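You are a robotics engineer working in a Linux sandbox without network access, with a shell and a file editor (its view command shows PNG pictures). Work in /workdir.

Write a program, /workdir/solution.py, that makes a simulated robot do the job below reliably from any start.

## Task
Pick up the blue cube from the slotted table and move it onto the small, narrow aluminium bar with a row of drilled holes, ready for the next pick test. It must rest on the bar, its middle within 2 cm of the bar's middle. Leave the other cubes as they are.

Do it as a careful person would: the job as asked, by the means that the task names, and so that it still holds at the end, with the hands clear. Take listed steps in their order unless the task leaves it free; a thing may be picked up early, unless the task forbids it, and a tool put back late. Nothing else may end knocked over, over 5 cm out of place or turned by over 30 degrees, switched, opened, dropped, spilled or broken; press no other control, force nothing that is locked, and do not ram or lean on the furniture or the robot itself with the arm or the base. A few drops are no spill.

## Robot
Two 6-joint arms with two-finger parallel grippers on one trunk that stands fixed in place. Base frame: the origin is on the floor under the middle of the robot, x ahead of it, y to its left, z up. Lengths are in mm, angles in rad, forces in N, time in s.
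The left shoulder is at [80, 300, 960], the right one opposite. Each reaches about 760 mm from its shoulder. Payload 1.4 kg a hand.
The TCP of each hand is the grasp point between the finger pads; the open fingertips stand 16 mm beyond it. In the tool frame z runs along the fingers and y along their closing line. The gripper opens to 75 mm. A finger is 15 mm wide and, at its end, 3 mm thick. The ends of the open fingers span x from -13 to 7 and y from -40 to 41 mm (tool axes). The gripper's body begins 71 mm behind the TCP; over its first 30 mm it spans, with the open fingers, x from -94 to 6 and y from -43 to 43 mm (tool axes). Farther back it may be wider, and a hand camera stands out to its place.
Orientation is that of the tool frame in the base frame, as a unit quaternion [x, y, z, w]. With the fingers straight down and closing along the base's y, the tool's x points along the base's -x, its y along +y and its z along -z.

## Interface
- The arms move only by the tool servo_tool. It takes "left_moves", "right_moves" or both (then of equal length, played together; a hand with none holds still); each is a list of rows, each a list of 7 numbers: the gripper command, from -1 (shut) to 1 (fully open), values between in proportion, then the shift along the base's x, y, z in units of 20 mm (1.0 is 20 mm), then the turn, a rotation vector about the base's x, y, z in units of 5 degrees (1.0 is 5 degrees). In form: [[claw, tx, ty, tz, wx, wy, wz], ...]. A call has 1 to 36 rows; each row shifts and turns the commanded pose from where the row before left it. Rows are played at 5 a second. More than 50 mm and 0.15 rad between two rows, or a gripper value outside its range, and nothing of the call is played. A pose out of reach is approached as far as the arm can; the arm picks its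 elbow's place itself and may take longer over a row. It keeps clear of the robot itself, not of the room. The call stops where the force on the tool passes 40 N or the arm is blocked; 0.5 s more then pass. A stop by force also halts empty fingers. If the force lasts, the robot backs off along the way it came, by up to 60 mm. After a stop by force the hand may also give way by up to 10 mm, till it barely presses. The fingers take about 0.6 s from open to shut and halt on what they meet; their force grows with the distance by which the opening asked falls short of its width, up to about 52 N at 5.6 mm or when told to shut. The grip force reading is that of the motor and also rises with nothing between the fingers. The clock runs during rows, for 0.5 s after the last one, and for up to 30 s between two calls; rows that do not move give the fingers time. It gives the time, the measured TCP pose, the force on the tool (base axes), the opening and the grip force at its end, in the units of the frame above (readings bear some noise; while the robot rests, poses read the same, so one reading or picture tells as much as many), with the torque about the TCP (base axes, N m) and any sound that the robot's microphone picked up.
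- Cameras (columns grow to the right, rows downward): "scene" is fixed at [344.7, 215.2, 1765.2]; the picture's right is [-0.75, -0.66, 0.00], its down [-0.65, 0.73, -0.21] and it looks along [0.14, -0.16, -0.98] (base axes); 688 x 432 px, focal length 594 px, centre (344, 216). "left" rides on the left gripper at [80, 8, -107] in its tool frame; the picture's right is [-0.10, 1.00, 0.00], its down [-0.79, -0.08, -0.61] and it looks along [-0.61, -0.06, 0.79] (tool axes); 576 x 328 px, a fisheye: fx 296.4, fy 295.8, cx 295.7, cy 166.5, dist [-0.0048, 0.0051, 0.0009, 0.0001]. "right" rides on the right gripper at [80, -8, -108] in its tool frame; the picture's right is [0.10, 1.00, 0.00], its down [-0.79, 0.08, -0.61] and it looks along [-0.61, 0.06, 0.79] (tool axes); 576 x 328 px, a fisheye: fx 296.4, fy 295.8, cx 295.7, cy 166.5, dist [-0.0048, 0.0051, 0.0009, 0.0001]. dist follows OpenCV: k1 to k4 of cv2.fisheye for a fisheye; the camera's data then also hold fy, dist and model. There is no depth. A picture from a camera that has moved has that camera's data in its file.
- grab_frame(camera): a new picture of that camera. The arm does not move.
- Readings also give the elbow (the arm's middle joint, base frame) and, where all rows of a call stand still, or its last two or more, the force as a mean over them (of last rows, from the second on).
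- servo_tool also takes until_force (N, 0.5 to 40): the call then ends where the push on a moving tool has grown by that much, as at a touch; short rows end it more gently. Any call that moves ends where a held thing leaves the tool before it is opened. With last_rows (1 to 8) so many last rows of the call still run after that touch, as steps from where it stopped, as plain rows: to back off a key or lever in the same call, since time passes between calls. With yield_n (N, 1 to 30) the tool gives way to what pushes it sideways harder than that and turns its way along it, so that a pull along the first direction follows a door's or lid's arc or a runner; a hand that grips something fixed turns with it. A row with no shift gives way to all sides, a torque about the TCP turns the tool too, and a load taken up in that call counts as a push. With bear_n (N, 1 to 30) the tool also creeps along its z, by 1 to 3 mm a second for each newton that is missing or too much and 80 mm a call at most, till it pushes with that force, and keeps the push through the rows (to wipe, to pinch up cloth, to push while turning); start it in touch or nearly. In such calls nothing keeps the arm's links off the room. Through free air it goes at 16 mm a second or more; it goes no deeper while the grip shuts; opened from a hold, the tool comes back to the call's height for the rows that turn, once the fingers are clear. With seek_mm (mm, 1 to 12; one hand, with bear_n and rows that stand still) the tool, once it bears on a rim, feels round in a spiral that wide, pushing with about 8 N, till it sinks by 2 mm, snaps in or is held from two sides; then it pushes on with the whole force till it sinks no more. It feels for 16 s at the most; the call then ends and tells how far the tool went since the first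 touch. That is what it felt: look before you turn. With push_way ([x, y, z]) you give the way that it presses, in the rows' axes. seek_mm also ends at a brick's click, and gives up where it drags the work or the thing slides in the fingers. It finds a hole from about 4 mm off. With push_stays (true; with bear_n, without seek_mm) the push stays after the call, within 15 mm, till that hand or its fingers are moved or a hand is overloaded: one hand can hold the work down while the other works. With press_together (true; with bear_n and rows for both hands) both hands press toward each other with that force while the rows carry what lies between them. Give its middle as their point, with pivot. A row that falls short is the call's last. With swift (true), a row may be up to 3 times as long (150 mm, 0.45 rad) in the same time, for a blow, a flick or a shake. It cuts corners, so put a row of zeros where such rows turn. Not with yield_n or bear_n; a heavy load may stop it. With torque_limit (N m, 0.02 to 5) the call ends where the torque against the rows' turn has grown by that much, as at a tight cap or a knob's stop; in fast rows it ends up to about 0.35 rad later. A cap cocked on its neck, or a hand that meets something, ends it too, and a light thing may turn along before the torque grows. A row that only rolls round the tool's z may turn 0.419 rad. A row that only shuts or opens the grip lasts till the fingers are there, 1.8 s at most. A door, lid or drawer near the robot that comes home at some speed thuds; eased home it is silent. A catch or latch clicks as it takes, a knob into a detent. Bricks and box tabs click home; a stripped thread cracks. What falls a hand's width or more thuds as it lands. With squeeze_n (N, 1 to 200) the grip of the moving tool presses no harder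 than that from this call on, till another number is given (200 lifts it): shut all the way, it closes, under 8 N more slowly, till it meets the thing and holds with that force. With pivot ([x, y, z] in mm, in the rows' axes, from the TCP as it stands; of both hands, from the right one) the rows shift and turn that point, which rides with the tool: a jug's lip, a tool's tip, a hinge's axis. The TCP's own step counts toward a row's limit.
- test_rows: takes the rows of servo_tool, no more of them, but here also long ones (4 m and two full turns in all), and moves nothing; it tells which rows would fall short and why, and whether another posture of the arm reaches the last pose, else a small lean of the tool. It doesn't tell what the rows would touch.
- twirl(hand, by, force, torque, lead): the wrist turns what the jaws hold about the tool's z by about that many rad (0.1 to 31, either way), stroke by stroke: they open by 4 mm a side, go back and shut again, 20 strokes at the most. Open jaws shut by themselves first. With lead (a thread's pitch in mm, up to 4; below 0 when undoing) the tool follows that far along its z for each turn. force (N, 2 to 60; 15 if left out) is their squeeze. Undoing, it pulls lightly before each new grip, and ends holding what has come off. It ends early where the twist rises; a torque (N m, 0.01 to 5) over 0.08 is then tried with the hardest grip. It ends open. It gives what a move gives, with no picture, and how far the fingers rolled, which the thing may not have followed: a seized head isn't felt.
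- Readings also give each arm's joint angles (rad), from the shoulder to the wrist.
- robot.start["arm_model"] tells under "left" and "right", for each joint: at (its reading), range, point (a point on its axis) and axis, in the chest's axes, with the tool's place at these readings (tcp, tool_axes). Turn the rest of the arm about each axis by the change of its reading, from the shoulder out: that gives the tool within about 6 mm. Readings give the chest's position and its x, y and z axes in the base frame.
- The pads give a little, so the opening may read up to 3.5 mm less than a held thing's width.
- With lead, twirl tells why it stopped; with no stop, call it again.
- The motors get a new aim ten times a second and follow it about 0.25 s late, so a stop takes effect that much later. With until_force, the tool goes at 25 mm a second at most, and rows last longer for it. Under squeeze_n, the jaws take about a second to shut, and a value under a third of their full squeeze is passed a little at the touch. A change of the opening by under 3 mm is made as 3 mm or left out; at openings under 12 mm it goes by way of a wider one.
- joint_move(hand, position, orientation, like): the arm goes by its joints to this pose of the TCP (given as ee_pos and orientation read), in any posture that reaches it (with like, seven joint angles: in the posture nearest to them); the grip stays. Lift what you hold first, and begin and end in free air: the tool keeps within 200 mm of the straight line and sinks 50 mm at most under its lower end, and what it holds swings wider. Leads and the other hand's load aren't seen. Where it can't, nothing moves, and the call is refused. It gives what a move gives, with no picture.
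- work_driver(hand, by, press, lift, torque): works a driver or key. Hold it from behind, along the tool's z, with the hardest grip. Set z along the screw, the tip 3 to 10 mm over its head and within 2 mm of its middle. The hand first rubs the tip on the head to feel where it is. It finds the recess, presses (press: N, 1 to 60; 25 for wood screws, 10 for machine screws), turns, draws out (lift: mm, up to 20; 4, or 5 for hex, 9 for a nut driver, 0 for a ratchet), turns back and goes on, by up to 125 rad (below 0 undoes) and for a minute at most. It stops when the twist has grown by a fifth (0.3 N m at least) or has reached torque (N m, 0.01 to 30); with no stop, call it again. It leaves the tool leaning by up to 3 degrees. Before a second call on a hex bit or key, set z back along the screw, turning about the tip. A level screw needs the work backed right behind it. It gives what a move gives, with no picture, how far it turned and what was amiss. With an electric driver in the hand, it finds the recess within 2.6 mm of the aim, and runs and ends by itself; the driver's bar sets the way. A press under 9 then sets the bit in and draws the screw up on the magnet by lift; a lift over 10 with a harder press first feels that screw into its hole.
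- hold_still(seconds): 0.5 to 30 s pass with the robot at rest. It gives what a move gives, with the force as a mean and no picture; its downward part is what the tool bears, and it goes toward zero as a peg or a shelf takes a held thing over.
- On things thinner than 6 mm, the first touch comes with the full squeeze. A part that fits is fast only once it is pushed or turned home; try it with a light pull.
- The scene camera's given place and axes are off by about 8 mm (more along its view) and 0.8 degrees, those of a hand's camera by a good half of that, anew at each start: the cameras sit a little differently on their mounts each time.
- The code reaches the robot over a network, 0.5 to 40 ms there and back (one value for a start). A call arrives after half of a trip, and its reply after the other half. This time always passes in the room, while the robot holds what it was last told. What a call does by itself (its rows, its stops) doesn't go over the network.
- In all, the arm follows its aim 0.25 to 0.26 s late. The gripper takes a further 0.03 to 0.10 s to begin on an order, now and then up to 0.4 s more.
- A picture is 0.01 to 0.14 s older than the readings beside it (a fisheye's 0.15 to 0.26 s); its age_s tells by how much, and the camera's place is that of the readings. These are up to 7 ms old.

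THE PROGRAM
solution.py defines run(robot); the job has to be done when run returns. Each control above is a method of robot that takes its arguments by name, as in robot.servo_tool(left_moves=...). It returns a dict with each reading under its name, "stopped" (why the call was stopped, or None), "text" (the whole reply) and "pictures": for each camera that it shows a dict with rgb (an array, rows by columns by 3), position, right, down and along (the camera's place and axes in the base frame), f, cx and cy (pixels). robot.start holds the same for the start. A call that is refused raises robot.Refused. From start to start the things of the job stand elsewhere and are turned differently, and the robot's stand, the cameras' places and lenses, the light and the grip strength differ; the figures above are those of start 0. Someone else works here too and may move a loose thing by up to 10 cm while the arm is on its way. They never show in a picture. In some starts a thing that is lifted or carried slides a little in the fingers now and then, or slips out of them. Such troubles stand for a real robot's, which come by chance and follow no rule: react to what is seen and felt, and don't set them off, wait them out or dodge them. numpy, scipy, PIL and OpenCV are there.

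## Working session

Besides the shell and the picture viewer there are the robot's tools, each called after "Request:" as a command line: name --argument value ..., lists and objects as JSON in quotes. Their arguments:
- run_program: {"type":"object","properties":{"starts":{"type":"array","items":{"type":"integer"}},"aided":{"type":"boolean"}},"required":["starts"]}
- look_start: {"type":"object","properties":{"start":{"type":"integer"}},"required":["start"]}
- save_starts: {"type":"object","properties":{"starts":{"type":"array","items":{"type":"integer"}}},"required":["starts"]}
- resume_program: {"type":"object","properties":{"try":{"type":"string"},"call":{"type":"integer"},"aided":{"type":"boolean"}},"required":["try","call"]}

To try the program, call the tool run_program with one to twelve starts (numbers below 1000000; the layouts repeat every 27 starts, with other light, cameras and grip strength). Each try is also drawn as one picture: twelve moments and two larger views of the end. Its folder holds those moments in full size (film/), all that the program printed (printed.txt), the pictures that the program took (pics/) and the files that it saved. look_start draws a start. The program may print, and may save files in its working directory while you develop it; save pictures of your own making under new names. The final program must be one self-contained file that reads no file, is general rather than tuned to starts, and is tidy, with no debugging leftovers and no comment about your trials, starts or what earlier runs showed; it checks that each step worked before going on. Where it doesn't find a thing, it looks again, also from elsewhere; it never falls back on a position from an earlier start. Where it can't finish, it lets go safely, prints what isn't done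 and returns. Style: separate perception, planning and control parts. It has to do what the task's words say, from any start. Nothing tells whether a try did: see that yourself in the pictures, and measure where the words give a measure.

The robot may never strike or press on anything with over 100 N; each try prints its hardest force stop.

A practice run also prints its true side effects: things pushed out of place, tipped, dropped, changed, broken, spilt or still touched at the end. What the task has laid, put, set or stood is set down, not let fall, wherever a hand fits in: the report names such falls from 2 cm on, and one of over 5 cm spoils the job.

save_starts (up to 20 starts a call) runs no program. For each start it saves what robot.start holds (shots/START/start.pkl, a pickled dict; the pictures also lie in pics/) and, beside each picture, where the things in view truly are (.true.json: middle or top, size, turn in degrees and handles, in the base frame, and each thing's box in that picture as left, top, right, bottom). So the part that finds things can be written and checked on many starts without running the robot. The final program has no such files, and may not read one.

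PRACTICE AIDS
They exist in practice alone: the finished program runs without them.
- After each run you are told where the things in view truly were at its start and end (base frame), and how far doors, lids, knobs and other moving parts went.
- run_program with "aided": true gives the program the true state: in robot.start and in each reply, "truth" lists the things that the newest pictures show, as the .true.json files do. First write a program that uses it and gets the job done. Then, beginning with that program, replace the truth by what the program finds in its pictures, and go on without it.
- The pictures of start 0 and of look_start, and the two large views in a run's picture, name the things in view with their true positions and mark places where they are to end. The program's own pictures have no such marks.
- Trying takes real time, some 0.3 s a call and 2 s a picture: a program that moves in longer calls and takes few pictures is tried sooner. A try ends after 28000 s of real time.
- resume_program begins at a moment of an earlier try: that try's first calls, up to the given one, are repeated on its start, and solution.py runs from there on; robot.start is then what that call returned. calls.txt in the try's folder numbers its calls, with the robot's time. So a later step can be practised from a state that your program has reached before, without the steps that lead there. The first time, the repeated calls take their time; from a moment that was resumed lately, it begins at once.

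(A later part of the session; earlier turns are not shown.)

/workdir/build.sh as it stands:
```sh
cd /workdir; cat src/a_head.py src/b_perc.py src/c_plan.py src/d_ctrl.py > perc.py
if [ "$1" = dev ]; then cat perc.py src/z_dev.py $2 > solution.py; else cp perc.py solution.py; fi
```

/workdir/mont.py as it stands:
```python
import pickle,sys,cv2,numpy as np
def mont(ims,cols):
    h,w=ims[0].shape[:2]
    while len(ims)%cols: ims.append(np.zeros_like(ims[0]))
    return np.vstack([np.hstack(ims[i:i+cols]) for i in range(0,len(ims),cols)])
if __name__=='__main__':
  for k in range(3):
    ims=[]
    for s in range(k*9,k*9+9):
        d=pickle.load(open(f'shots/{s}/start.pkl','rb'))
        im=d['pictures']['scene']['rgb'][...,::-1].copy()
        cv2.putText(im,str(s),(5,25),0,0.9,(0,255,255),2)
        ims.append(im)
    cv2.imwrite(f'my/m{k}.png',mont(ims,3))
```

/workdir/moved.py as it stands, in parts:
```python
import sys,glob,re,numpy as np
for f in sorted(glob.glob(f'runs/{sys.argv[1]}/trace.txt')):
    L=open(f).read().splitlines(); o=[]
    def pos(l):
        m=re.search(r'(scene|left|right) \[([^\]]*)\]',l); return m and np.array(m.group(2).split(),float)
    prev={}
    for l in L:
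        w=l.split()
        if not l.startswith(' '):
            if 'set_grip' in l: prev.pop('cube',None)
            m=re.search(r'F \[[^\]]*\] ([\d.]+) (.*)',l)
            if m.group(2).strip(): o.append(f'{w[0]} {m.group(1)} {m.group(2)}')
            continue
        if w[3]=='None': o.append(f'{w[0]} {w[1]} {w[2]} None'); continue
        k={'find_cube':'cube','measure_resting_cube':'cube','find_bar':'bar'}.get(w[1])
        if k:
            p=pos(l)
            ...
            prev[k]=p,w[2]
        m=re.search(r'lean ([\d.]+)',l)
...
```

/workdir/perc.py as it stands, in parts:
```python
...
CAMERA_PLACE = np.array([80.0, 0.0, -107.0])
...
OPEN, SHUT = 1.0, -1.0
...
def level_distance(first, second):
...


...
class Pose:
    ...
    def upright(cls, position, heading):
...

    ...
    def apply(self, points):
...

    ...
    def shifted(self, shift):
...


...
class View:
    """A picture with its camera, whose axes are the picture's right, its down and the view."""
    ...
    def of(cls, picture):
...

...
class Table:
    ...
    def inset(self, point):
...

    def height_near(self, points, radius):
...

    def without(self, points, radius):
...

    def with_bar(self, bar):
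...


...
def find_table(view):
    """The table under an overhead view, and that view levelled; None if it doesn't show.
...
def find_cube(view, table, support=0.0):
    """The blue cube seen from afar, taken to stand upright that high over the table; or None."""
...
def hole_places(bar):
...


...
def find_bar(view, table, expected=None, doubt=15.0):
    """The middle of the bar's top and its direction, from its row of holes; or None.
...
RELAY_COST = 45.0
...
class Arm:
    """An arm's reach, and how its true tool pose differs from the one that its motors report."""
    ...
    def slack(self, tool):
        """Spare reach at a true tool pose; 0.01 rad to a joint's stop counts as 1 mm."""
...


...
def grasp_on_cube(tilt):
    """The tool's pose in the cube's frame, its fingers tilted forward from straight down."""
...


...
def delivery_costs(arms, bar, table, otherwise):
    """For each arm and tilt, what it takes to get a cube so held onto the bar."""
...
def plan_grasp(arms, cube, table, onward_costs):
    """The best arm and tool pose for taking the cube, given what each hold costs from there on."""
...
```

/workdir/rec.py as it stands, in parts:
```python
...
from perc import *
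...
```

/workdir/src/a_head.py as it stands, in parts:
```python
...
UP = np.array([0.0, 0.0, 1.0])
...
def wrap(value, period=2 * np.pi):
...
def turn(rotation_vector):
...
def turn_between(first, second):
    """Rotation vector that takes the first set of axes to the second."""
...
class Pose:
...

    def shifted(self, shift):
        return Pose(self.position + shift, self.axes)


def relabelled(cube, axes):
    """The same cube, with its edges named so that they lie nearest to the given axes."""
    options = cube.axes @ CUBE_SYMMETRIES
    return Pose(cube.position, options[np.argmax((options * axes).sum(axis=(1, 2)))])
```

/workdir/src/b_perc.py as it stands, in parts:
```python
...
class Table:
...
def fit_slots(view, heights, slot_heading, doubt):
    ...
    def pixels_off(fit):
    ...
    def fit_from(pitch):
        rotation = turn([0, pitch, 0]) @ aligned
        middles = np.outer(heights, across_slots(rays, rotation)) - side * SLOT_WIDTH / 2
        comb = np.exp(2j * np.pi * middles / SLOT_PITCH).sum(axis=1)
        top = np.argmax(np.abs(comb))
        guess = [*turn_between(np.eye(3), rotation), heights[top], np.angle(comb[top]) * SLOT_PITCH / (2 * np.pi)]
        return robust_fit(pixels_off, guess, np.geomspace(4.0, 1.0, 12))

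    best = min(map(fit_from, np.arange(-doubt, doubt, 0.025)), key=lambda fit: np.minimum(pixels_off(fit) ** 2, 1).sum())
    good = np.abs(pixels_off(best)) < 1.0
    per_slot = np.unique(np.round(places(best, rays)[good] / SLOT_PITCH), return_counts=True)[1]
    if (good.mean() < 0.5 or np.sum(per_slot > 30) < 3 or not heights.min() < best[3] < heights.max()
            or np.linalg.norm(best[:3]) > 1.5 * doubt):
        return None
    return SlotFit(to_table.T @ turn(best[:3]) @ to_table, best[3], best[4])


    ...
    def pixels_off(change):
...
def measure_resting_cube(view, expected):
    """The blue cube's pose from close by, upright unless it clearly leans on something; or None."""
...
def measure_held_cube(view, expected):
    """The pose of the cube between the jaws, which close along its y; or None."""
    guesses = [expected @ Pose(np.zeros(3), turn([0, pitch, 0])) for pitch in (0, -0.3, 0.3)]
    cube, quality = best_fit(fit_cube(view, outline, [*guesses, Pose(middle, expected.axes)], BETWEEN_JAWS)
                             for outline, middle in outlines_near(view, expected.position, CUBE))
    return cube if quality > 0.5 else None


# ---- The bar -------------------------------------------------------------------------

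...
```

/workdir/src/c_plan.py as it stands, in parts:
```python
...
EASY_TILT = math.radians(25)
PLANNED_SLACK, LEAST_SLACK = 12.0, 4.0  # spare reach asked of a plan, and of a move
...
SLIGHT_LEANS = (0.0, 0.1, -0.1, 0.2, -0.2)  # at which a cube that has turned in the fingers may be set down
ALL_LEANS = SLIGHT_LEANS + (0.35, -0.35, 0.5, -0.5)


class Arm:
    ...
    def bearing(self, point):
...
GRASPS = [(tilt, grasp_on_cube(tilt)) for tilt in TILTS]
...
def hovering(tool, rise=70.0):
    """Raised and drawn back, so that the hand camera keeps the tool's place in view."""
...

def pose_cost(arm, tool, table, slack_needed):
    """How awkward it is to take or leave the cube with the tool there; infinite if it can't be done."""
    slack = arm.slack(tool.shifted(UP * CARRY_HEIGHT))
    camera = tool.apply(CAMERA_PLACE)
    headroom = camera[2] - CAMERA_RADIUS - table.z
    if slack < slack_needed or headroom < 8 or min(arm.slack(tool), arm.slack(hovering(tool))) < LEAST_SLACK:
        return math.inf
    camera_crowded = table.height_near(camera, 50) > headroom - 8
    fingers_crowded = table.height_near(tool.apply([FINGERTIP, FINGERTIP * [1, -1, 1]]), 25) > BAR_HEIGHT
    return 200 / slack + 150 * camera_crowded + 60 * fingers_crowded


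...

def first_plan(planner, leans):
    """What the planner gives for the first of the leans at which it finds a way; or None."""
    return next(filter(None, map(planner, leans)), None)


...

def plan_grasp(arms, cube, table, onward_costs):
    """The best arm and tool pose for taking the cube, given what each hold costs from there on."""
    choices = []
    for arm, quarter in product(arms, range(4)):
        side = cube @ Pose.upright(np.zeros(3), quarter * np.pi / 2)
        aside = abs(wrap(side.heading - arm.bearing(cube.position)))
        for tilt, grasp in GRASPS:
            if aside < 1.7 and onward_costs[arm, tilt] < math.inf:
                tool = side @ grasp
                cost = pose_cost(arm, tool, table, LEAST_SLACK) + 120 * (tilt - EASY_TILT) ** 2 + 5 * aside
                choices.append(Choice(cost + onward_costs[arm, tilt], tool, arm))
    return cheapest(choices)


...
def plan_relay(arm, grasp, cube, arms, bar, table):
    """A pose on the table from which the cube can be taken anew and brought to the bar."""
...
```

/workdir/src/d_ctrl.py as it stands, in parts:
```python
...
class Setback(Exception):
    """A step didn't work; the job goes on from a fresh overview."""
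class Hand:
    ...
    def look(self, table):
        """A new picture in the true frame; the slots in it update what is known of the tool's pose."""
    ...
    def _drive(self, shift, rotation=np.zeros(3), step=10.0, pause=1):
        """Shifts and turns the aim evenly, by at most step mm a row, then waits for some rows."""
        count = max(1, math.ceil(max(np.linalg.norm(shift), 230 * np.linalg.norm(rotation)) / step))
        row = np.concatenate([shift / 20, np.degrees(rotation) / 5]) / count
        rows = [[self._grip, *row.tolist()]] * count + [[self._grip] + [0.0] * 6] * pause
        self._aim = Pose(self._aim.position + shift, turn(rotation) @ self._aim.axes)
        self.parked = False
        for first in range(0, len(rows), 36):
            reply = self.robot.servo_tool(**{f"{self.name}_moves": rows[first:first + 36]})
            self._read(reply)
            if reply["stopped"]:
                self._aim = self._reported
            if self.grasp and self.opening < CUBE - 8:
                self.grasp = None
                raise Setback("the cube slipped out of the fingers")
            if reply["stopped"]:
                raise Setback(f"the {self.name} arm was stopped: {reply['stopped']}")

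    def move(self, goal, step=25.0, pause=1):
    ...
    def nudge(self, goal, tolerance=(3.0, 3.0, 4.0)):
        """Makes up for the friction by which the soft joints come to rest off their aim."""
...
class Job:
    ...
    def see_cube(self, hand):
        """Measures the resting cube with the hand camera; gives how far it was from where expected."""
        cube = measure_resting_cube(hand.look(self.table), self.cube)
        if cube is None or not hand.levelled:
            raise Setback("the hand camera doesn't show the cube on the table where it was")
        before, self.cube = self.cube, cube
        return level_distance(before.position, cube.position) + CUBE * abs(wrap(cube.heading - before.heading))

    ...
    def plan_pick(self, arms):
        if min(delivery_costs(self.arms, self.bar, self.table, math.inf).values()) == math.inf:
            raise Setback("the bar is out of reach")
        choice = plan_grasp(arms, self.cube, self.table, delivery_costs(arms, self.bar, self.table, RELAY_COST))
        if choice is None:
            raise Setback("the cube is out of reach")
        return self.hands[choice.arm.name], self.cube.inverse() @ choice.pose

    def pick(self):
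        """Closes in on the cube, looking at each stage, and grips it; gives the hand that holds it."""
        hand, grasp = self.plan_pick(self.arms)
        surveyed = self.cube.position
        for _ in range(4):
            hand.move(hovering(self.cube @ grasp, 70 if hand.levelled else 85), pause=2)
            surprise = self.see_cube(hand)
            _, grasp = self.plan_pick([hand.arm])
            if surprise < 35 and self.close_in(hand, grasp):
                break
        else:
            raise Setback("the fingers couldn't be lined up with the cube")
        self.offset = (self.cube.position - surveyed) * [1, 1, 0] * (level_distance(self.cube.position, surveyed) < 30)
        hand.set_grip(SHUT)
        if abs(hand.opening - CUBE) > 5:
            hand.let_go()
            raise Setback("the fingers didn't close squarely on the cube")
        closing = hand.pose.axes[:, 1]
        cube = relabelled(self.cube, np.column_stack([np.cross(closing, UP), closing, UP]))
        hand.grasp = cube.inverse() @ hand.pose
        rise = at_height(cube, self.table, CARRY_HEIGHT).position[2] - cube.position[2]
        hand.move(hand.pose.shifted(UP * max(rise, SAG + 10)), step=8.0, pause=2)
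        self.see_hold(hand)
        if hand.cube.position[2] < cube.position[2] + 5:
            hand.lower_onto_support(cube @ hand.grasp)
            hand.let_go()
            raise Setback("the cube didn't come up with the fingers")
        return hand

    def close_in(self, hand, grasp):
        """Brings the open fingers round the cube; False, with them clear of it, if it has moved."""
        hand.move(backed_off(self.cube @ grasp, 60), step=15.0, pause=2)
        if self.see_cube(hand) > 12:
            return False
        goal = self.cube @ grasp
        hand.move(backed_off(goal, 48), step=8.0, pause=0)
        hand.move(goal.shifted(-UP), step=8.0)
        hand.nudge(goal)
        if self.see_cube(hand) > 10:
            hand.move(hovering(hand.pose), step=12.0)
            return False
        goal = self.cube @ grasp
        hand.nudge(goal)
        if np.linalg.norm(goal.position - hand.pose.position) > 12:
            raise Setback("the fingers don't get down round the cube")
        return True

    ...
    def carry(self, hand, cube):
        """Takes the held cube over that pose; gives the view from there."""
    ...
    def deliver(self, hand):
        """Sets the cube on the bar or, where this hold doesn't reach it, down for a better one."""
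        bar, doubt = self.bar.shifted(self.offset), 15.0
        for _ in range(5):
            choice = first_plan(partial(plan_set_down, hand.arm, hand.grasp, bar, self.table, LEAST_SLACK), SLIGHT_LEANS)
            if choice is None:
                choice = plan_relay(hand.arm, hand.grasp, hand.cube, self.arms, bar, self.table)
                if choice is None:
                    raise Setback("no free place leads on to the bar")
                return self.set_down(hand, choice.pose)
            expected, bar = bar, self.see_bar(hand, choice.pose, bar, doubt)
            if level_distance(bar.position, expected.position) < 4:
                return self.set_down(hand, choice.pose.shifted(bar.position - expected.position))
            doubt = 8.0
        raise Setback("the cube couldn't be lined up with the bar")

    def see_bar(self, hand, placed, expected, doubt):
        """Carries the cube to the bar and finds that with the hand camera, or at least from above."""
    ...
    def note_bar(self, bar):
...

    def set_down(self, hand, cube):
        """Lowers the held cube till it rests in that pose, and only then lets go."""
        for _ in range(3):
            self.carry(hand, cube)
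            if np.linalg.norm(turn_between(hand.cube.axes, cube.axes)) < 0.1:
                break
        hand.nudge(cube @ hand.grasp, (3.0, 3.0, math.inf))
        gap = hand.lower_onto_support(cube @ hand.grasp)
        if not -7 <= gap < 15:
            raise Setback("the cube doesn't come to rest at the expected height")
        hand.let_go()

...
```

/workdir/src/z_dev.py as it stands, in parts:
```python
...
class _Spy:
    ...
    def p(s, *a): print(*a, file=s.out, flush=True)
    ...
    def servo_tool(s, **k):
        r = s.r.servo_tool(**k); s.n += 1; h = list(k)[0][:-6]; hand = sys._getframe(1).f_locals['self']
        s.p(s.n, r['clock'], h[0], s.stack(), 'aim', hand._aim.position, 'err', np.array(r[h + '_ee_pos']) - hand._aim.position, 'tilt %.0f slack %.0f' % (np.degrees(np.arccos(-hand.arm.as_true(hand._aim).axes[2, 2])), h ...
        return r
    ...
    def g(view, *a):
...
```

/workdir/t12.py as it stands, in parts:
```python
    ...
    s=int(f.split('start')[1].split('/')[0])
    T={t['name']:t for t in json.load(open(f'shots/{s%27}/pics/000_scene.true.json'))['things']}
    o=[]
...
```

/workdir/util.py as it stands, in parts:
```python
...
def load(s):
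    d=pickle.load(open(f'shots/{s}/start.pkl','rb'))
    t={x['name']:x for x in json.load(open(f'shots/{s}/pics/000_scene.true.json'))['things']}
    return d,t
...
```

```bash
cd /workdir && cat t6.py; nproc
```

```text
from util import *
from perc import *
import time
np.set_printoptions(precision=0,suppress=True,linewidth=200,legacy='1.25')
def tilt(p): return round(np.degrees(np.arccos(-p.axes[2,2])))
for s in range(27):
    d,t=load(s);tb,v=find_table(View.of(d['pictures']['scene']));c=find_cube(v,tb);b=find_bar(v,tb)
    tb=tb.without(c.position,55);k=tb.clutter;tb=replace(tb,clutter=k[(np.abs(k[:,1])<200)|(k[:,0]>640)]).with_bar(b)
    arms=[Arm(h,d['arm_model'][h],np.array(d['chest position'])) for h in('left','right')];t0=time.time()
    dc=delivery_costs(arms,b,tb,RELAY_COST);g=plan_grasp(arms,c,tb,dc);t1=time.time()
    gr=grasp_on_cube(np.radians(tilt(g.pose)));sd=plan_set_down(g.arm,gr,b,tb,LEAST_SLACK)
    o=f'{s} {g.arm.name} tilt {tilt(g.pose)} slack {g.arm.slack(g.pose):.0f} cost {g.cost:.0f} ({t1-t0:.1f}s) '
    if sd: o+=f'direct cost {sd.cost:.0f} slack {g.arm.slack(sd.pose@gr):.0f} skew {np.degrees(wrap(sd.pose.heading-b.heading,np.pi/2)):.0f}'
    else:
        r=plan_relay(g.arm,gr,c,arms,b,tb);t2=time.time();g2=plan_grasp(arms,r.pose,tb,dc);o+=f'relay {c.position} -> {r.pose.position} {g2.arm.name} tilt {tilt(g2.pose)} cost {g2.cost:.0f} ({t2-t1:.1f}s)'
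    print(o)
print([ (a.slack(parking_pose(a)),[a.slack(p) for p in lookout_poses(a,tb)]) for a in arms])
2
```

```bash
cd /workdir && cat > t14.py <<'E'
from util import *
from perc import *
import perc,sys
np.set_printoptions(precision=0,suppress=True,linewidth=200,legacy='1.25')
rng=np.random.default_rng(0)
tot=np.zeros(5)
for s in range(27):
    d,t=load(s);tb,v=find_table(View.of(d['pictures']['scene']));c=find_cube(v,tb);b=find_bar(v,tb)
    tb=tb.without(c.position,55);k=tb.clutter;tb=replace(tb,clutter=k[(np.abs(k[:,1])<200)|(k[:,0]>640)]).with_bar(b)
    arms=[Arm(h,d['arm_model'][h],np.array(d['chest position'])) for h in('left','right')]
    dc=delivery_costs(arms,b,tb,RELAY_COST)
    n=np.zeros(5)
    for i in range(20):
        a=rng.uniform(0,6.28);sh=rng.uniform(40,100)*np.array([np.cos(a),np.sin(a),0])
        c2=Pose.upright(c.position+sh,c.heading+rng.uniform(-.5,.5))
        if tb.inset(c2.position)>20 and not tb.height_near(c2.position,45):
            n[0]+=1; g=plan_grasp(arms,c2,tb,dc); n[1]+=g is None; n[2]+=bool(g and g.cost>150)
            if g is None: print('   cube',c2.position,np.degrees(c2.heading).round(),[round(level_distance(c2.position,a.base)) for a in arms])
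        b2=b.shifted(sh)
        if i<8 and tb.inset(b2.position)>20:
            n[3]+=1; n[4]+=min(delivery_costs(arms,b2,tb,math.inf).values())==math.inf
    print(s,n,min(round(level_distance(c.position,a.base)) for a in arms),min(round(level_distance(b.position,a.base)) for a in arms));tot+=n
print(tot,arms[0].base)
E
sh build.sh dev; python t14.py
```

```text
0 [19.  0.  0.  8.  0.] 553 553
1 [20.  0.  0.  3.  0.] 444 433
2 [9. 0. 0. 3. 0.] 589 447
3 [12.  0.  0.  3.  0.] 472 497
4 [18.  0.  0.  5.  0.] 516 457
5 [20.  0.  0.  6.  0.] 508 457
6 [15.  0.  0.  8.  0.] 373 470
7 [20.  0.  0.  3.  0.] 506 424
8 [20.  0.  0.  1.  0.] 535 393
9 [18.  0.  0.  8.  0.] 493 495
10 [18.  0.  0.  7.  0.] 468 461
11 [16.  0.  0.  4.  0.] 552 410
12 [20.  0.  0.  8.  0.] 542 597
13 [19.  0.  0.  7.  0.] 536 486
14 [8. 0. 0. 8. 0.] 391 494
15 [8. 0. 0. 8. 2.] 434 635
16 [13.  0.  0.  4.  0.] 521 481
17 [20.  0.  0.  8.  0.] 517 568
18 [13.  0.  0.  3.  0.] 534 396
19 [16.  0.  0.  6.  0.] 465 465
   cube [ 712. -100.  877.] -36.0 [765, 682]
20 [20.  1.  0.  8.  0.] 607 519
   cube [ 745. -103.  876.] -20.0 [794, 713]
   cube [ 710. -108.  876.] -38.0 [767, 678]
   cube [736. -99. 876.] -25.0 [785, 706]
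21 [14.  3.  1.  8.  0.] 638 502
22 [20.  0.  0.  8.  0.] 513 544
   cube [683. -22. 876.] -1.0 [701, 682]
   cube [711. -13. 876.] -20.0 [723, 711]
   cube [700. -52. 876.] -20.0 [730, 686]
   cube [681. -37. 876.] -21.0 [707, 675]
   cube [708.   4. 876.] -33.0 [713, 716]
23 [17.  5.  0.  8.  3.] 637 637
24 [20.  0.  0.  8.  0.] 533 484
25 [14.  0.  0.  5.  0.] 370 429
26 [10.  0.  0.  8.  0.] 370 487
[437.   9.   1. 164.   5.] [ 60. 300. 960.]
```

```bash
cd /workdir && python moved.py '00[5-9]*' | cut -c1-260; cat t9.py
```

```text
005_start1 19 held lean 6.0
005_start11 17 measure_held_cube right None; 19 measure_held_cube right None
005_start15 9 fit_slots left None; 13 fit_slots left None; 39 rest lean 6.2; 52 fit_slots left None
005_start16 
005_start19 
005_start2 20 find_bar left None; 20 find_bar left None; 21 find_bar scene None
005_start20 
005_start21 
005_start23 
005_start6 21 find_bar left None; 21 find_bar left None; 22 find_bar scene None; 24 find_bar left None; 24 find_bar left None
005_start7 
005_start8 
006_start10 
006_start12 
006_start13 
006_start14 
006_start15 
006_start17 
006_start18 
006_start22 
006_start24 
006_start25 17 held lean 7.3
006_start26 37 find_bar scene None; 37 find_bar scene None; 38 find_bar scene None; 38 find_bar scene None; 40 cube moved [-10.  13.  12.]
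006_start9 
007_start1001 
007_start10010 55 held lean 6.9
007_start11011 
007_start12012 
007_start2002 35 find_bar scene None; 35 find_bar scene None; 36 find_bar scene None; 36 find_bar scene None; 38 cube moved [-11.   7.  12.]
007_start3003 
007_start4004 
007_start5005 
007_start6006 
007_start7007 
007_start8008 
007_start9009 19 find_bar right None; 19 find_bar right None; 20 find_bar scene None
008_start100 
008_start101 
008_start102 
008_start103 
008_start104 
008_start105 
008_start106 
008_start107 21 held lean 12.0
008_start108 
008_start109 
008_start110 
008_start111 
009_start200 21 held lean 23.9
009_start201 
009_start202 21 held lean 88.9; 24 fit_slots left None; 24 held lean 24.2; 26 fit_slots left None; 26 held lean 24.0; 28 fit_slots left None; 28 held lean 24.2; 73 held lean 33.7; 95 measure_resting_cube left None; 99 measure_resting_cube left None; 103 measur
009_start203 
009_start204 
009_start205 28 rest lean 15.2; 32 rest lean 15.6; 35 held lean 15.8
009_start206 25 rest lean 18.5; 27 rest lean 18.3; 30 rest lean 16.3; 33 held lean 17.3; 36 find_bar left None; 36 find_bar left None; 37 find_bar scene None
009_start207 26 rest lean 18.2; 28 rest lean 18.1; 32 rest lean 18.3; 35 held lean 20.0
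009_start208 
009_start209 
009_start210 19 held lean 8.6
009_start212 
from rec import *
import sys,time
log=[]
B=perc.best_fit
def bf(f):
    r=B(f); log.append(r[1]); return r
perc.best_fit=bf
for nm in ('find_cube','measure_resting_cube','measure_held_cube'):
  Q=[]
  for r,n,a,o,t in recs(sys.argv[1],nm):
    t0=time.time(); c=getattr(perc,nm)(*a); t0=time.time()-t0; T=t.get('blue cube'); Q.append((log[-1],t0))
    ch=np.linalg.norm(c.position-o.position) if c and o else 99
    if log[-1]<0.75 or ch>1.5: print(nm,r,n,'q %.2f'%log[-1],'changed %.1f'%ch, c and T and (c.position-T['centre'], round(wrap(np.degrees(c.heading)-T['yaw'],90),1)),'%.1fs'%t0)
  print(nm,len(Q),np.percentile(np.array(Q)*100,[0,5,25,50,95],axis=0).T)
```

```bash
cd /workdir && python t9.py '00[6-8]*' | cut -c1-200
```

```text
find_cube 006_start17 5 q 0.74 changed 0.0 (array([ -2.1, -11.1,   4.3]), -0.3) 0.2s
find_cube 006_start18 5 q 0.69 changed 0.0 (array([10.1,  4.9, 11.7]), 0.8) 0.2s
find_cube 006_start26 40 q 0.56 changed 0.0 (array([  8.9, -16. , -12.8]), -0.7) 0.4s
find_cube 006_start9 38 q 0.73 changed 0.0 (array([  2.7,   2.8, -16.2]), -1.1) 0.2s
find_cube 006_start9 38 q 0.74 changed 0.0 (array([-1.6,  1.7, -4.2]), -1.0) 0.2s
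find_cube 007_start2002 38 q 0.45 changed 0.0 (array([ 10.7, -11.1,  -9.4]), -0.3) 0.2s
find_cube 007_start9009 5 q 0.73 changed 0.0 (array([  9.7,   1.3, -15.5]), -3.0) 0.2s
find_cube 008_start105 34 q 0.74 changed 0.0 None 0.2s
find_cube 115 [[45.2 74.1 81.5 86.1 97.8]
 [ 5.5  5.8  6.5 18.9 22.1]]
measure_resting_cube 008_start102 9 q 0.72 changed 0.0 None 1.1s
measure_resting_cube 117 [[ 71.9  84.5  88.1  91.7 100. ]
 [  4.7   5.2   5.6   6.3  48.4]]
measure_held_cube 006_start18 21 q 0.60 changed 0.0 (array([ 3.5, -3.5, 12.5]), 0.9) 0.3s
measure_held_cube 007_start1001 20 q 0.74 changed 0.0 (array([-3. , -4.4,  1.8]), 0.2) 0.3s
measure_held_cube 134 [[59.5 78.2 83.3 88.1 93.8]
 [ 4.9  5.3  5.9 22.7 28.6]]
```

```bash
cd /workdir && cat > t15.py <<'E'
from util import *
from perc import *
d,t=load(0)
arm=Arm('right',d['arm_model']['right'],np.array(d['chest position']))
for aside in (0,10,20,30,37,45):
    o=[]
    for tilt in (54,57,60,63):
      g=grasp_on_cube(np.radians(tilt))
      for up in (44,0):
        r=max((r for r in range(550,780) if arm.slack((Pose.upright([60+r,-300,875+up],np.radians(aside)))@g)>=4),default=0); o.append(r)
    print(aside,o)
for tilt in (48,51,54,57,60,63):
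    g=grasp_on_cube(np.radians(tilt)); print(tilt,g.position,g.apply(CAMERA_PLACE)[2]+25-16)
E
python t15.py
```

```text
0 [686, 697, 696, 706, 707, 717, 718, 726]
10 [683, 694, 693, 704, 704, 714, 715, 723]
20 [675, 686, 685, 695, 696, 705, 706, 715]
30 [661, 672, 670, 681, 681, 691, 691, 700]
37 [648, 660, 657, 668, 667, 677, 677, 686]
45 [629, 641, 637, 649, 647, 658, 656, 666]
48 [-4.75516082  0.          2.        ] 23.145388842206287
51 [-5.80235837  0.          2.        ] 16.165604925774943
54 [-6.          0.          6.82833755] 14.0
57 [-6.  0. 12.] 12.182731310973978
60 [-6.  0. 12.] 5.217967697244937
63 [-6.  0. 12.] -1.7035384629379031
```

```bash
cd /workdir && cat > t16.py <<'E'
from util import *
from perc import *
import json
for s in (2,12,15,16,17,20,21,23):
    d,t=load(s);tb,v=find_table(View.of(d['pictures']['scene']));c=find_cube(v,tb);b=find_bar(v,tb)
    T={t['name']:t for t in json.load(open(f'shots/{s%27}/pics/000_scene.true.json'))['things']}
    tb=replace(tb,clutter=np.zeros((0,3)),z=850)
    c=Pose.upright(T['blue cube']['centre'],np.radians(T['blue cube']['yaw']))
    arms=[Arm(h,d['arm_model'][h],np.array(d['chest position'])) for h in('left','right')]
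    dc=delivery_costs(arms,b,tb,RELAY_COST)
    m=next(m for m in range(0,300,5) if plan_grasp(arms,c.shifted([m,0,0]),tb,dc) is None)
    print(s,c.position,m,d['chest position'])
for s in range(27,40): print(s,load(s)[0]['chest position'],load(s-27)[0]['chest position'],[t['centre'] for t in json.load(open(f'shots/{s}/pics/000_scene.true.json'))['things']][:2],[t['centre'] for t in json.load(open(f'shots/{s-27}/pics/000_scene.true.json'))['things']][:2])
E
python t16.py
```

```text
2 [588.  51. 875.] 100 [-0.1, -0.1, 960.1]
12 [ 562. -112.  875.] 170 [0.0, 0.1, 959.9]
15 [ 480. -204.  875.] 240 [0.1, 0.1, 960.1]
16 [ 581. -313.  875.] 165 [-0.0, 0.1, 960.0]
17 [536. -82. 875.] 145 [0.0, -0.1, 960.0]
20 [ 637. -116.  875.] 45 [-0.1, 0.1, 960.2]
21 [ 666. -111.  875.] 35 [-0.2, -0.1, 960.0]
23 [636.  -1. 875.] 45 [0.1, 0.1, 959.9]
27 [0.0, -0.0, 960.2] [-0.2, 0.0, 960.1] [[531.0, 14.0, 875.0], [605.0, 235.0, 856.0]] [[531.0, 14.0, 875.0], [605.0, 235.0, 856.0]]
28 [-0.2, -0.1, 960.1] [-0.1, -0.1, 959.9] [[487.0, -149.0, 875.0], [395.0, 21.0, 856.0]] [[487.0, -149.0, 875.0], [395.0, 21.0, 856.0]]
29 [0.2, 0.1, 960.1] [-0.1, -0.1, 960.1] [[588.0, 51.0, 875.0], [452.0, 95.0, 856.0]] [[588.0, 51.0, 875.0], [452.0, 95.0, 856.0]]
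30 [-0.1, -0.0, 960.0] [-0.0, 0.1, 960.0] [[531.0, -198.0, 875.0], [487.0, -32.0, 856.0]] [[531.0, -198.0, 875.0], [487.0, -32.0, 856.0]]
31 [-0.1, 0.0, 959.8] [0.2, -0.1, 959.8] [[518.0, -61.0, 875.0], [513.0, 240.0, 856.0]] [[518.0, -61.0, 875.0], [513.0, 240.0, 856.0]]
32 [-0.1, 0.1, 960.0] [0.1, -0.0, 960.0] [[553.0, -185.0, 875.0], [453.0, 64.0, 856.0]] [[553.0, -185.0, 875.0], [453.0, 64.0, 856.0]]
33 [-0.1, -0.1, 959.9] [0.0, 0.0, 959.9] [[412.0, -179.0, 875.0], [502.0, 146.0, 856.0]] [[412.0, -179.0, 875.0], [502.0, 146.0, 856.0]]
34 [-0.1, 0.1, 960.0] [0.1, -0.0, 960.1] [[533.0, -123.0, 875.0], [421.0, 79.0, 856.0]] [[533.0, -123.0, 875.0], [421.0, 79.0, 856.0]]
35 [0.0, 0.1, 959.8] [-0.0, -0.1, 959.9] [[517.0, -18.0, 875.0], [386.0, 95.0, 856.0]] [[517.0, -18.0, 875.0], [386.0, 95.0, 856.0]]
36 [-0.0, -0.0, 960.1] [-0.0, -0.0, 960.0] [[511.0, -97.0, 875.0], [534.0, 153.0, 856.0]] [[511.0, -97.0, 875.0], [534.0, 153.0, 856.0]]
37 [-0.2, 0.0, 959.9] [-0.0, 0.1, 960.0] [[469.0, -95.0, 875.0], [449.0, 55.0, 856.0]] [[469.0, -95.0, 875.0], [449.0, 55.0, 856.0]]
38 [0.0, -0.1, 960.2] [0.2, 0.1, 960.2] [[536.0, -42.0, 875.0], [395.0, 61.0, 856.0]] [[536.0, -42.0, 875.0], [395.0, 61.0, 856.0]]
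39 [-0.1, 0.1, 959.8] [0.0, 0.1, 959.9] [[562.0, -112.0, 875.0], [582.0, 24.0, 856.0]] [[562.0, -112.0, 875.0], [582.0, 24.0, 856.0]]
```

```bash
cd /workdir && cp -r src src_v8 && python - <<'E'
import re
def sub(f,a,b):
    s=open(f).read(); assert s.count(a)==1,(f,a,s.count(a)); open(f,'w').write(s.replace(a,b))
H,P,C,D='src/a_head.py','src/b_perc.py','src/c_plan.py','src/d_ctrl.py'
sub(H,'''    def shifted(self, shift):
        return Pose(self.position + shift, self.axes)
''','''    def shifted(self, shift):
        return Pose(self.position + shift, self.axes)

    def swivelled(self, angle):
        return Pose(self.position, turn(UP * angle) @ self.axes)

    def angle_to(self, other):
        return np.linalg.norm(turn_between(self.axes, other.axes))
''')
sub(P,'''    return cube if quality > 0.5 else None


# ---- The bar''','''    if quality <= 0.5:
        return None
    cube = relabelled(cube, expected.axes)
    return cube if cube.axes[:, 1] @ expected.axes[:, 1] > math.cos(0.25) else None


# ---- The bar''')
sub(P,'''    best = min(map(fit_from, np.arange(-doubt, doubt, 0.025)), key=lambda fit: np.minimum(pixels_off(fit) ** 2, 1).sum())
''','''    fits = map(fit_from, np.arange(-doubt, doubt, 0.025))
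    best = min(fits, key=lambda fit: np.minimum(pixels_off(fit) ** 2, 1).sum())
''')
sub(C,'''ALL_LEANS = SLIGHT_LEANS + (0.35, -0.35, 0.5, -0.5)
''','''ALL_LEANS = SLIGHT_LEANS + (0.35, -0.35, 0.5, -0.5)
JAW_SKEWS = (0.0, 0.12, 0.25)  # by which the closing jaws may turn a cube that can't be reached squarely
''')
sub(C,'''def first_plan(planner, leans):
    """What the planner gives for the first of the leans at which it finds a way; or None."""
    return next(filter(None, map(planner, leans)), None)''','''def first_plan(planner, allowances):
    """What the planner gives for the first of the allowances with which it finds a way; or None."""
    return next(filter(None, map(planner, allowances)), None)''')
sub(C,'''def plan_grasp(arms, cube, table, onward_costs):''','''def plan_grasp(arms, cube, table, onward_costs, skew=0.0):''')
sub(C,'''        aside = abs(wrap(side.heading - arm.bearing(cube.position)))
        for tilt, grasp in GRASPS:
            if aside < 1.7 and onward_costs[arm, tilt] < math.inf:
                tool = side @ grasp
                cost = pose_cost(arm, tool, table, LEAST_SLACK) + 120 * (tilt - EASY_TILT) ** 2 + 5 * aside
''','''        aside = wrap(side.heading - arm.bearing(cube.position))
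        side = side.swivelled(-np.clip(aside, -skew, skew))
        for tilt, grasp in GRASPS:
            if abs(aside) < 1.7 and onward_costs[arm, tilt] < math.inf:
                tool = side @ grasp
                cost = pose_cost(arm, tool, table, LEAST_SLACK) + 120 * (tilt - EASY_TILT) ** 2 + 5 * abs(aside)
''')
sub(C,'''def pose_cost(''','''def plan_cube_views(arm, tool, rise):
    """Tool poses from which to look for the cube: on the way to its grasp, then higher and to either side."""
    yield hovering(tool, rise)
    for aside in (-50, 50):
        pose = hovering(tool, rise + 20).shifted(tool.axes[:, 1] * aside)
        if arm.slack(pose) > LEAST_SLACK:
            yield pose


def pose_cost(''')
sub(D,'''            if reply["stopped"]:
                self._aim = self._reported
            if self.grasp''','''            cut_short = reply["stopped"] or "out of reach" in reply["text"]
            if cut_short:
                self._aim = self._reported
            if self.grasp''')
sub(D,'''                raise Setback(f"the {self.name} arm was stopped: {reply['stopped']}")
''','''                raise Setback(f"the {self.name} arm was {reply['stopped']}")
            if cut_short:
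                break
''')
sub(D,'''        """Shifts and turns the aim evenly, by at most step mm a row, then waits for some rows."""''','''        """Shifts and turns the aim by at most step mm a row, as far as the arm reaches, then waits for some rows."""''')
sub(D,'''        """Measures the resting cube with the hand camera; gives how far it was from where expected."""
        cube = measure_resting_cube(hand.look(self.table), self.cube)
        if cube is None or not hand.levelled:
            raise Setback("the hand camera doesn't show the cube on the table where it was")
''','''        """Measures the resting cube with the hand camera; gives how far it is from where expected, if seen."""
        cube = measure_resting_cube(hand.look(self.table), self.cube)
        if cube is None or not hand.levelled:
            return math.inf
''')
sub(D,'''        choice = plan_grasp(arms, self.cube, self.table, delivery_costs(arms, self.bar, self.table, RELAY_COST))
''','''        onward_costs = delivery_costs(arms, self.bar, self.table, RELAY_COST)
        choice = first_plan(partial(plan_grasp, arms, self.cube, self.table, onward_costs), JAW_SKEWS)
''')
sub(D,'''            hand.move(hovering(self.cube @ grasp, 70 if hand.levelled else 85), pause=2)
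            surprise = self.see_cube(hand)
''','''            surprise = self.hover(hand, grasp)
''')
sub(D,'''        cube = relabelled(self.cube, np.column_stack([np.cross(closing, UP), closing, UP]))
''','''        cube = relabelled(self.cube, np.column_stack([np.cross(closing, UP), closing, UP]))
        cube = cube.swivelled(np.cross(cube.axes[:, 1], closing)[2])
''')
sub(D,'''    def close_in(self, hand, grasp):''','''    def hover(self, hand, grasp):
        """Goes over the cube and looks for it; gives how far it is from where expected."""
        for pose in plan_cube_views(hand.arm, self.cube @ grasp, 70 if hand.levelled else 85):
            hand.move(pose, pause=2)
            surprise = self.see_cube(hand)
            if surprise < math.inf:
                return surprise
        raise Setback("the hand camera doesn't show the cube on the table where it was")

    def close_in(self, hand, grasp):''')
sub(D,'''        for _ in range(5):
            choice = first_plan(partial(plan_set_down, hand.arm, hand.grasp, bar, self.table, LEAST_SLACK), SLIGHT_LEANS)
            if choice is None:
                choice = plan_relay(hand.arm, hand.grasp, hand.cube, self.arms, bar, self.table)
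                if choice is None:
                    raise Setback("no free place leads on to the bar")
                return self.set_down(hand, choice.pose)
            expected, bar = bar, self.see_bar(hand, choice.pose, bar, doubt)
            if level_distance(bar.position, expected.position) < 4:
                return self.set_down(hand, choice.pose.shifted(bar.position - expected.position))
            doubt = 8.0
        raise''','''        for _ in range(8):
            grasp, expected = hand.grasp, bar
            choice = first_plan(partial(plan_set_down, hand.arm, grasp, bar, self.table, LEAST_SLACK), SLIGHT_LEANS)
            if choice:
                bar, doubt = self.see_bar(hand, choice.pose, expected, doubt), 8.0
            else:
                choice = plan_relay(hand.arm, grasp, hand.cube, self.arms, bar, self.table)
            if choice is None:
                raise Setback("no free place leads on to the bar")
            surprise = bar.position - expected.position
            if np.linalg.norm(surprise) < 4 and self.line_up(hand, choice.pose.shifted(surprise), grasp):
                return self.set_down(hand, choice.pose.shifted(surprise))
        raise''')
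sub(D,'''    def set_down(self, hand, cube):
        """Lowers the held cube till it rests in that pose, and only then lets go."""
        for _ in range(3):
            self.carry(hand, cube)
            if np.linalg.norm(turn_between(hand.cube.axes, cube.axes)) < 0.1:
                break
        hand.nudge(cube @ hand.grasp, (3.0, 3.0, math.inf))
''','''    def line_up(self, hand, cube, planned_grasp):
        """Brings the held cube right over that pose; False if it doesn't get there or has turned in the fingers."""
        if hand.grasp.angle_to(planned_grasp) > 0.1:
            return False
        self.carry(hand, cube)
        if hand.cube.angle_to(cube) > 0.1:
            return False
        hand.nudge(cube @ hand.grasp, (3.0, 3.0, math.inf))
        return level_distance(hand.cube.position, cube.position) < 10

    def set_down(self, hand, cube):
        """Lowers the held cube till it rests in that pose, and only then lets go."""
''')
sub('src/z_dev.py',"if not a.startswith(('left', 'right', 'chest'))","if not a.startswith(('left_', 'right_', 'chest', 'left joints', 'right joints', 'stop'))")
E
grep -h "set_down/carry/move" -c runs/00[6-9]*/trace.txt | tr '\n' ' '
```

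```text
1 1 1 1 1 1 1 1 1 1 1 1 1 3 1 1 1 1 1 1 1 1 1 1 1 2 3 1 1 1 1 1 1 1 1 1 2 1 4 2 2 1 1 1 1 2 1 0 
```

```bash
cd /workdir && sed -i "s|raise Setback(f\"the {self.name} arm was {reply\['stopped'\]}\")|raise Setback(f\"a move ended early, {reply['stopped']}\")|" src/d_ctrl.py && grep -n "ended early" src/d_ctrl.py && cat > src/y_inj.py <<'E'
_rng=np.random.default_rng(int(abs(time.time()*1e6))%2**31)
def _off(job,p,lo,hi):
    for _ in range(200):
        a=_rng.uniform(0,6.28); o=_rng.uniform(lo,hi)*np.array([np.cos(a),np.sin(a),0])
        q=p.position+o
        other=job.bar if p is job.cube else job.cube
        if job.table.inset(q)>15 and level_distance(q,other.position)>95 and q[0]<660: return o
    return o
def _once(name,before=None,after=None,nth=1):
    f=getattr(Job,name); c=[0]
    def g(self,*a):
        c[0]+=1; now=c[0]==nth
        if now and before: before(self,*a)
        o=f(self,*a)
        if now and after: after(self,*a)
        return o
    setattr(Job,name,g)
def _cube(lo,hi):
    def f(self,*a):
        o=_off(self,self.cube,lo,hi); y=_rng.uniform(-.5,.5); print('inject cube',o,y); self.cube=self.cube.shifted(o).swivelled(y)
    return f
def _bar(lo,hi):
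    def f(self,*a):
        o=_off(self,self.bar,lo,hi); y=_rng.uniform(-.4,.4)*_rng.integers(2); print('inject bar',o,y); self.table=self.table.without(hole_places(self.bar),10); self.note_bar(self.bar.shifted(o).swivelled(y))
    return f
def _slip(self,hand,placed,expected,doubt):
    k=_rng.uniform(0.1,0.9); print('inject slip',k)
    self.carry(hand,placed.shifted((hand.cube.position-placed.position)*k))
    hand._grip=0.6; hand._drive(UP*25,pause=2); hand._grip=SHUT; hand._drive(np.zeros(3),pause=4)
def _raise(self,*a): raise Setback('injected')
def _inject(m):
    global JAW_SKEWS
    print('mode',m)
    if m=='A': _once('survey',after=_cube(50,100))
    if m=='B': _once('hover',after=_cube(30,100))
    if m=='C': _once('see_cube',after=_cube(20,80),nth=2)
    if m=='D': _once('pick',after=_bar(50,100))
    if m=='d': _once('pick',after=_bar(15,50))
    if m=='E': _once('see_bar',before=_slip)
    if m=='G': _once('set_down',before=_raise)
    if m=='F':
        pg=plan_grasp
        def g(arms,cube,*a): return pg(arms,cube.swivelled(0.25),*a)
        globals()['plan_grasp']=g
_r2=_run
def _run(robot):
    _inject(_rng.choice(list(MODES))); _r2(robot)
E
echo "MODES='AB'" > /tmp/m.py; sh build.sh dev "src/y_inj.py /tmp/m.py"
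```

```text
78:                raise Setback(f"a move ended early, {reply['stopped']}")
```

Request:
run_program --starts '[300,301,302,303,304,305,306,307,312,317,318,320]' --aided true

```text
start 300: the program ran to its end; ended at 48 s after 40 calls; force stops 0; side effects: none; picture: runs/012_start300/film.png
truly, at the start (base frame, mm): blue cube middle [531.0, -198.0, 875.0], turned -97.0 degrees; drilled aluminium bar middle [487.0, -32.0, 856.0], turned -80.0 degrees; red cube middle [802.0, -224.0, 875.0], turned 68.0 degrees
truly, at the end (base frame, mm): blue cube middle [488.0, -31.0, 887.0], turned -80.0 degrees; drilled aluminium bar middle [487.0, -32.0, 856.0], turned -80.0 degrees
mode B
inject cube [ 17.4 -36.7   0. ] 0.07378753856340992
Done: the blue cube rests on the bar, 2 mm from its middle.

start 301: the program ran to its end; ended at 88 s after 73 calls; force stops 0; side effects: none; picture: runs/012_start301/film.png
truly, at the start (base frame, mm): blue cube middle [518.0, -61.0, 875.0], turned 110.0 degrees; drilled aluminium bar middle [513.0, 240.0, 856.0], turned 58.0 degrees; red cube middle [752.0, -174.0, 875.0], turned 68.0 degrees; white cube middle [827.0, -323.0, 875.0], turned 65.0 degrees
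truly, at the end (base frame, mm): blue cube middle [514.0, 240.0, 887.0], turned 149.0 degrees; drilled aluminium bar middle [513.0, 240.0, 856.0], turned 58.0 degrees
mode A
inject cube [ 51.3 -55.3   0. ] -0.33940540781143047
Done: the blue cube rests on the bar, 1 mm from its middle.

start 302: the program ran to its end; ended at 51 s after 37 calls; force stops 0; side effects: none; picture: runs/012_start302/film.png
truly, at the start (base frame, mm): blue cube middle [553.0, -185.0, 875.0], turned 86.0 degrees; drilled aluminium bar middle [453.0, 64.0, 856.0], turned 48.0 degrees; red cube middle [702.0, -124.0, 875.0], turned 68.0 degrees; white cube middle [777.0, -273.0, 875.0], turned 65.0 degrees
truly, at the end (base frame, mm): blue cube middle [453.0, 63.0, 887.0], turned 138.0 degrees; drilled aluminium bar middle [453.0, 64.0, 856.0], turned 48.0 degrees
mode A
inject cube [-94.1  27.5   0. ] -0.12578853812634094
Done: the blue cube rests on the bar, 1 mm from its middle.

start 303: the program ran to its end; ended at 58 s after 43 calls; force stops 0; side effects: none; picture: runs/012_start303/film.png
truly, at the start (base frame, mm): blue cube middle [412.0, -179.0, 875.0], turned 40.0 degrees; drilled aluminium bar middle [502.0, 146.0, 856.0], turned 129.0 degrees; red cube middle [702.0, -224.0, 875.0], turned 68.0 degrees; white cube middle [777.0, -373.0, 875.0], turned 65.0 degrees
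truly, at the end (base frame, mm): blue cube middle [504.0, 145.0, 887.0], turned 38.0 degrees; drilled aluminium bar middle [502.0, 146.0, 856.0], turned 129.0 degrees
mode B
inject cube [ 11.5 -36.4   0. ] 0.2749170409271844
Done: the blue cube rests on the bar, 2 mm from its middle.

start 304: the program ran to its end; ended at 54 s after 43 calls; force stops 0; side effects: none; picture: runs/012_start304/film.png
truly, at the start (base frame, mm): blue cube middle [533.0, -123.0, 875.0], turned 38.0 degrees; drilled aluminium bar middle [421.0, 79.0, 856.0], turned 178.0 degrees; red cube middle [702.0, -174.0, 875.0], turned 68.0 degrees; white cube middle [777.0, -323.0, 875.0], turned 65.0 degrees
truly, at the end (base frame, mm): blue cube middle [423.0, 80.0, 887.0], turned 78.0 degrees; drilled aluminium bar middle [421.0, 79.0, 856.0], turned 178.0 degrees
mode B
inject cube [76.2 63.8  0. ] 0.015599602400152013
Done: the blue cube rests on the bar, 2 mm from its middle.

start 305: the program ran to its end; ended at 52 s after 42 calls; force stops 0; side effects: none; picture: runs/012_start305/film.png
truly, at the start (base frame, mm): blue cube middle [517.0, -18.0, 875.0], turned 97.0 degrees; drilled aluminium bar middle [386.0, 95.0, 856.0], turned -120.0 degrees; red cube middle [702.0, -124.0, 875.0], turned 68.0 degrees; white cube middle [777.0, -273.0, 875.0], turned 65.0 degrees
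truly, at the end (base frame, mm): blue cube middle [388.0, 96.0, 887.0], turned 151.0 degrees; drilled aluminium bar middle [386.0, 95.0, 856.0], turned -120.0 degrees
mode B
inject cube [-33.7  -5.4   0. ] -0.09401719866402047
Done: the blue cube rests on the bar, 4 mm from its middle.

start 306: the program ran to its end; ended at 48 s after 38 calls; force stops 0; side effects: none; picture: runs/012_start306/film.png
truly, at the start (base frame, mm): blue cube middle [511.0, -97.0, 875.0], turned -156.0 degrees; drilled aluminium bar middle [534.0, 153.0, 856.0], turned -7.0 degrees; red cube middle [752.0, -174.0, 875.0], turned 68.0 degrees; white cube middle [827.0, -323.0, 875.0], turned 65.0 degrees
truly, at the end (base frame, mm): blue cube middle [535.0, 153.0, 887.0], turned -96.0 degrees; drilled aluminium bar middle [534.0, 153.0, 856.0], turned -7.0 degrees
mode B
inject cube [-43.4   7.9   0. ] -0.2436077315256472
Done: the blue cube rests on the bar, 2 mm from its middle.

start 307: the program ran to its end; ended at 51 s after 41 calls; force stops 0; side effects: none; picture: runs/012_start307/film.png
truly, at the start (base frame, mm): blue cube middle [469.0, -95.0, 875.0], turned 164.0 degrees; drilled aluminium bar middle [449.0, 55.0, 856.0], turned 134.0 degrees; red cube middle [702.0, -174.0, 875.0], turned 68.0 degrees; white cube middle [777.0, -323.0, 875.0], turned 65.0 degrees
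truly, at the end (base frame, mm): blue cube middle [449.0, 56.0, 887.0], turned -136.0 degrees; drilled aluminium bar middle [449.0, 55.0, 856.0], turned 133.0 degrees
mode B
inject cube [ -4.  -39.4   0. ] 0.2931907078613154
Done: the blue cube rests on the bar, 1 mm from its middle.

start 312: the program ran to its end; ended at 57 s after 42 calls; force stops 0; side effects: none; picture: runs/012_start312/film.png
truly, at the start (base frame, mm): blue cube middle [480.0, -204.0, 875.0], turned -115.0 degrees; drilled aluminium bar middle [659.0, 89.0, 856.0], turned -113.0 degrees; red cube middle [802.0, -174.0, 875.0], turned 68.0 degrees
truly, at the end (base frame, mm): blue cube middle [660.0, 90.0, 887.0], turned -112.0 degrees; drilled aluminium bar middle [659.0, 89.0, 856.0], turned -113.0 degrees
mode B
inject cube [45.9 -9.   0. ] -0.37579319883020135
Done: the blue cube rests on the bar, 1 mm from its middle.

start 317: the program ran to its end; ended at 103 s after 76 calls; force stops 0; side effects: none; picture: runs/012_start317/film.png
truly, at the start (base frame, mm): blue cube middle [637.0, -116.0, 875.0], turned -32.0 degrees; drilled aluminium bar middle [577.0, 283.0, 856.0], turned 112.0 degrees; red cube middle [752.0, -124.0, 875.0], turned 68.0 degrees; white cube middle [827.0, -273.0, 875.0], turned 65.0 degrees
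truly, at the end (base frame, mm): blue cube middle [575.0, 283.0, 887.0], turned 23.0 degrees; drilled aluminium bar middle [577.0, 283.0, 856.0], turned 112.0 degrees
mode B
inject cube [  5.3 -81.9   0. ] 0.22286068030465533
Done: the blue cube rests on the bar, 2 mm from its middle.

start 318: the program ran to its end; ended at 66 s after 45 calls; force stops 0; side effects: none; picture: runs/012_start318/film.png
truly, at the start (base frame, mm): blue cube middle [666.0, -111.0, 875.0], turned -17.0 degrees; drilled aluminium bar middle [552.0, 188.0, 856.0], turned 43.0 degrees; red cube middle [702.0, -224.0, 875.0], turned 68.0 degrees; white cube middle [777.0, -373.0, 875.0], turned 65.0 degrees
truly, at the end (base frame, mm): blue cube middle [546.0, 183.0, 887.0], turned 42.0 degrees; drilled aluminium bar middle [552.0, 188.0, 856.0], turned 43.0 degrees
mode B
inject cube [-78.4 -22.5   0. ] 0.21367692840522334
Setback: the cube is out of reach.
Done: the blue cube rests on the bar, 8 mm from its middle.

start 320: the program ran to its end; ended at 51 s after 43 calls; force stops 0; side effects: none; picture: runs/012_start320/film.png
truly, at the start (base frame, mm): blue cube middle [636.0, -1.0, 875.0], turned -10.0 degrees; drilled aluminium bar middle [669.0, 102.0, 856.0], turned -59.0 degrees; red cube middle [802.0, -124.0, 875.0], turned 68.0 degrees
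truly, at the end (base frame, mm): blue cube middle [672.0, 102.0, 887.0], turned -28.0 degrees; drilled aluminium bar middle [668.0, 102.0, 856.0], turned -58.0 degrees
mode A
inject cube [-59.8  12.7   0. ] -0.02756463675347376
Done: the blue cube rests on the bar, 4 mm from its middle.
```

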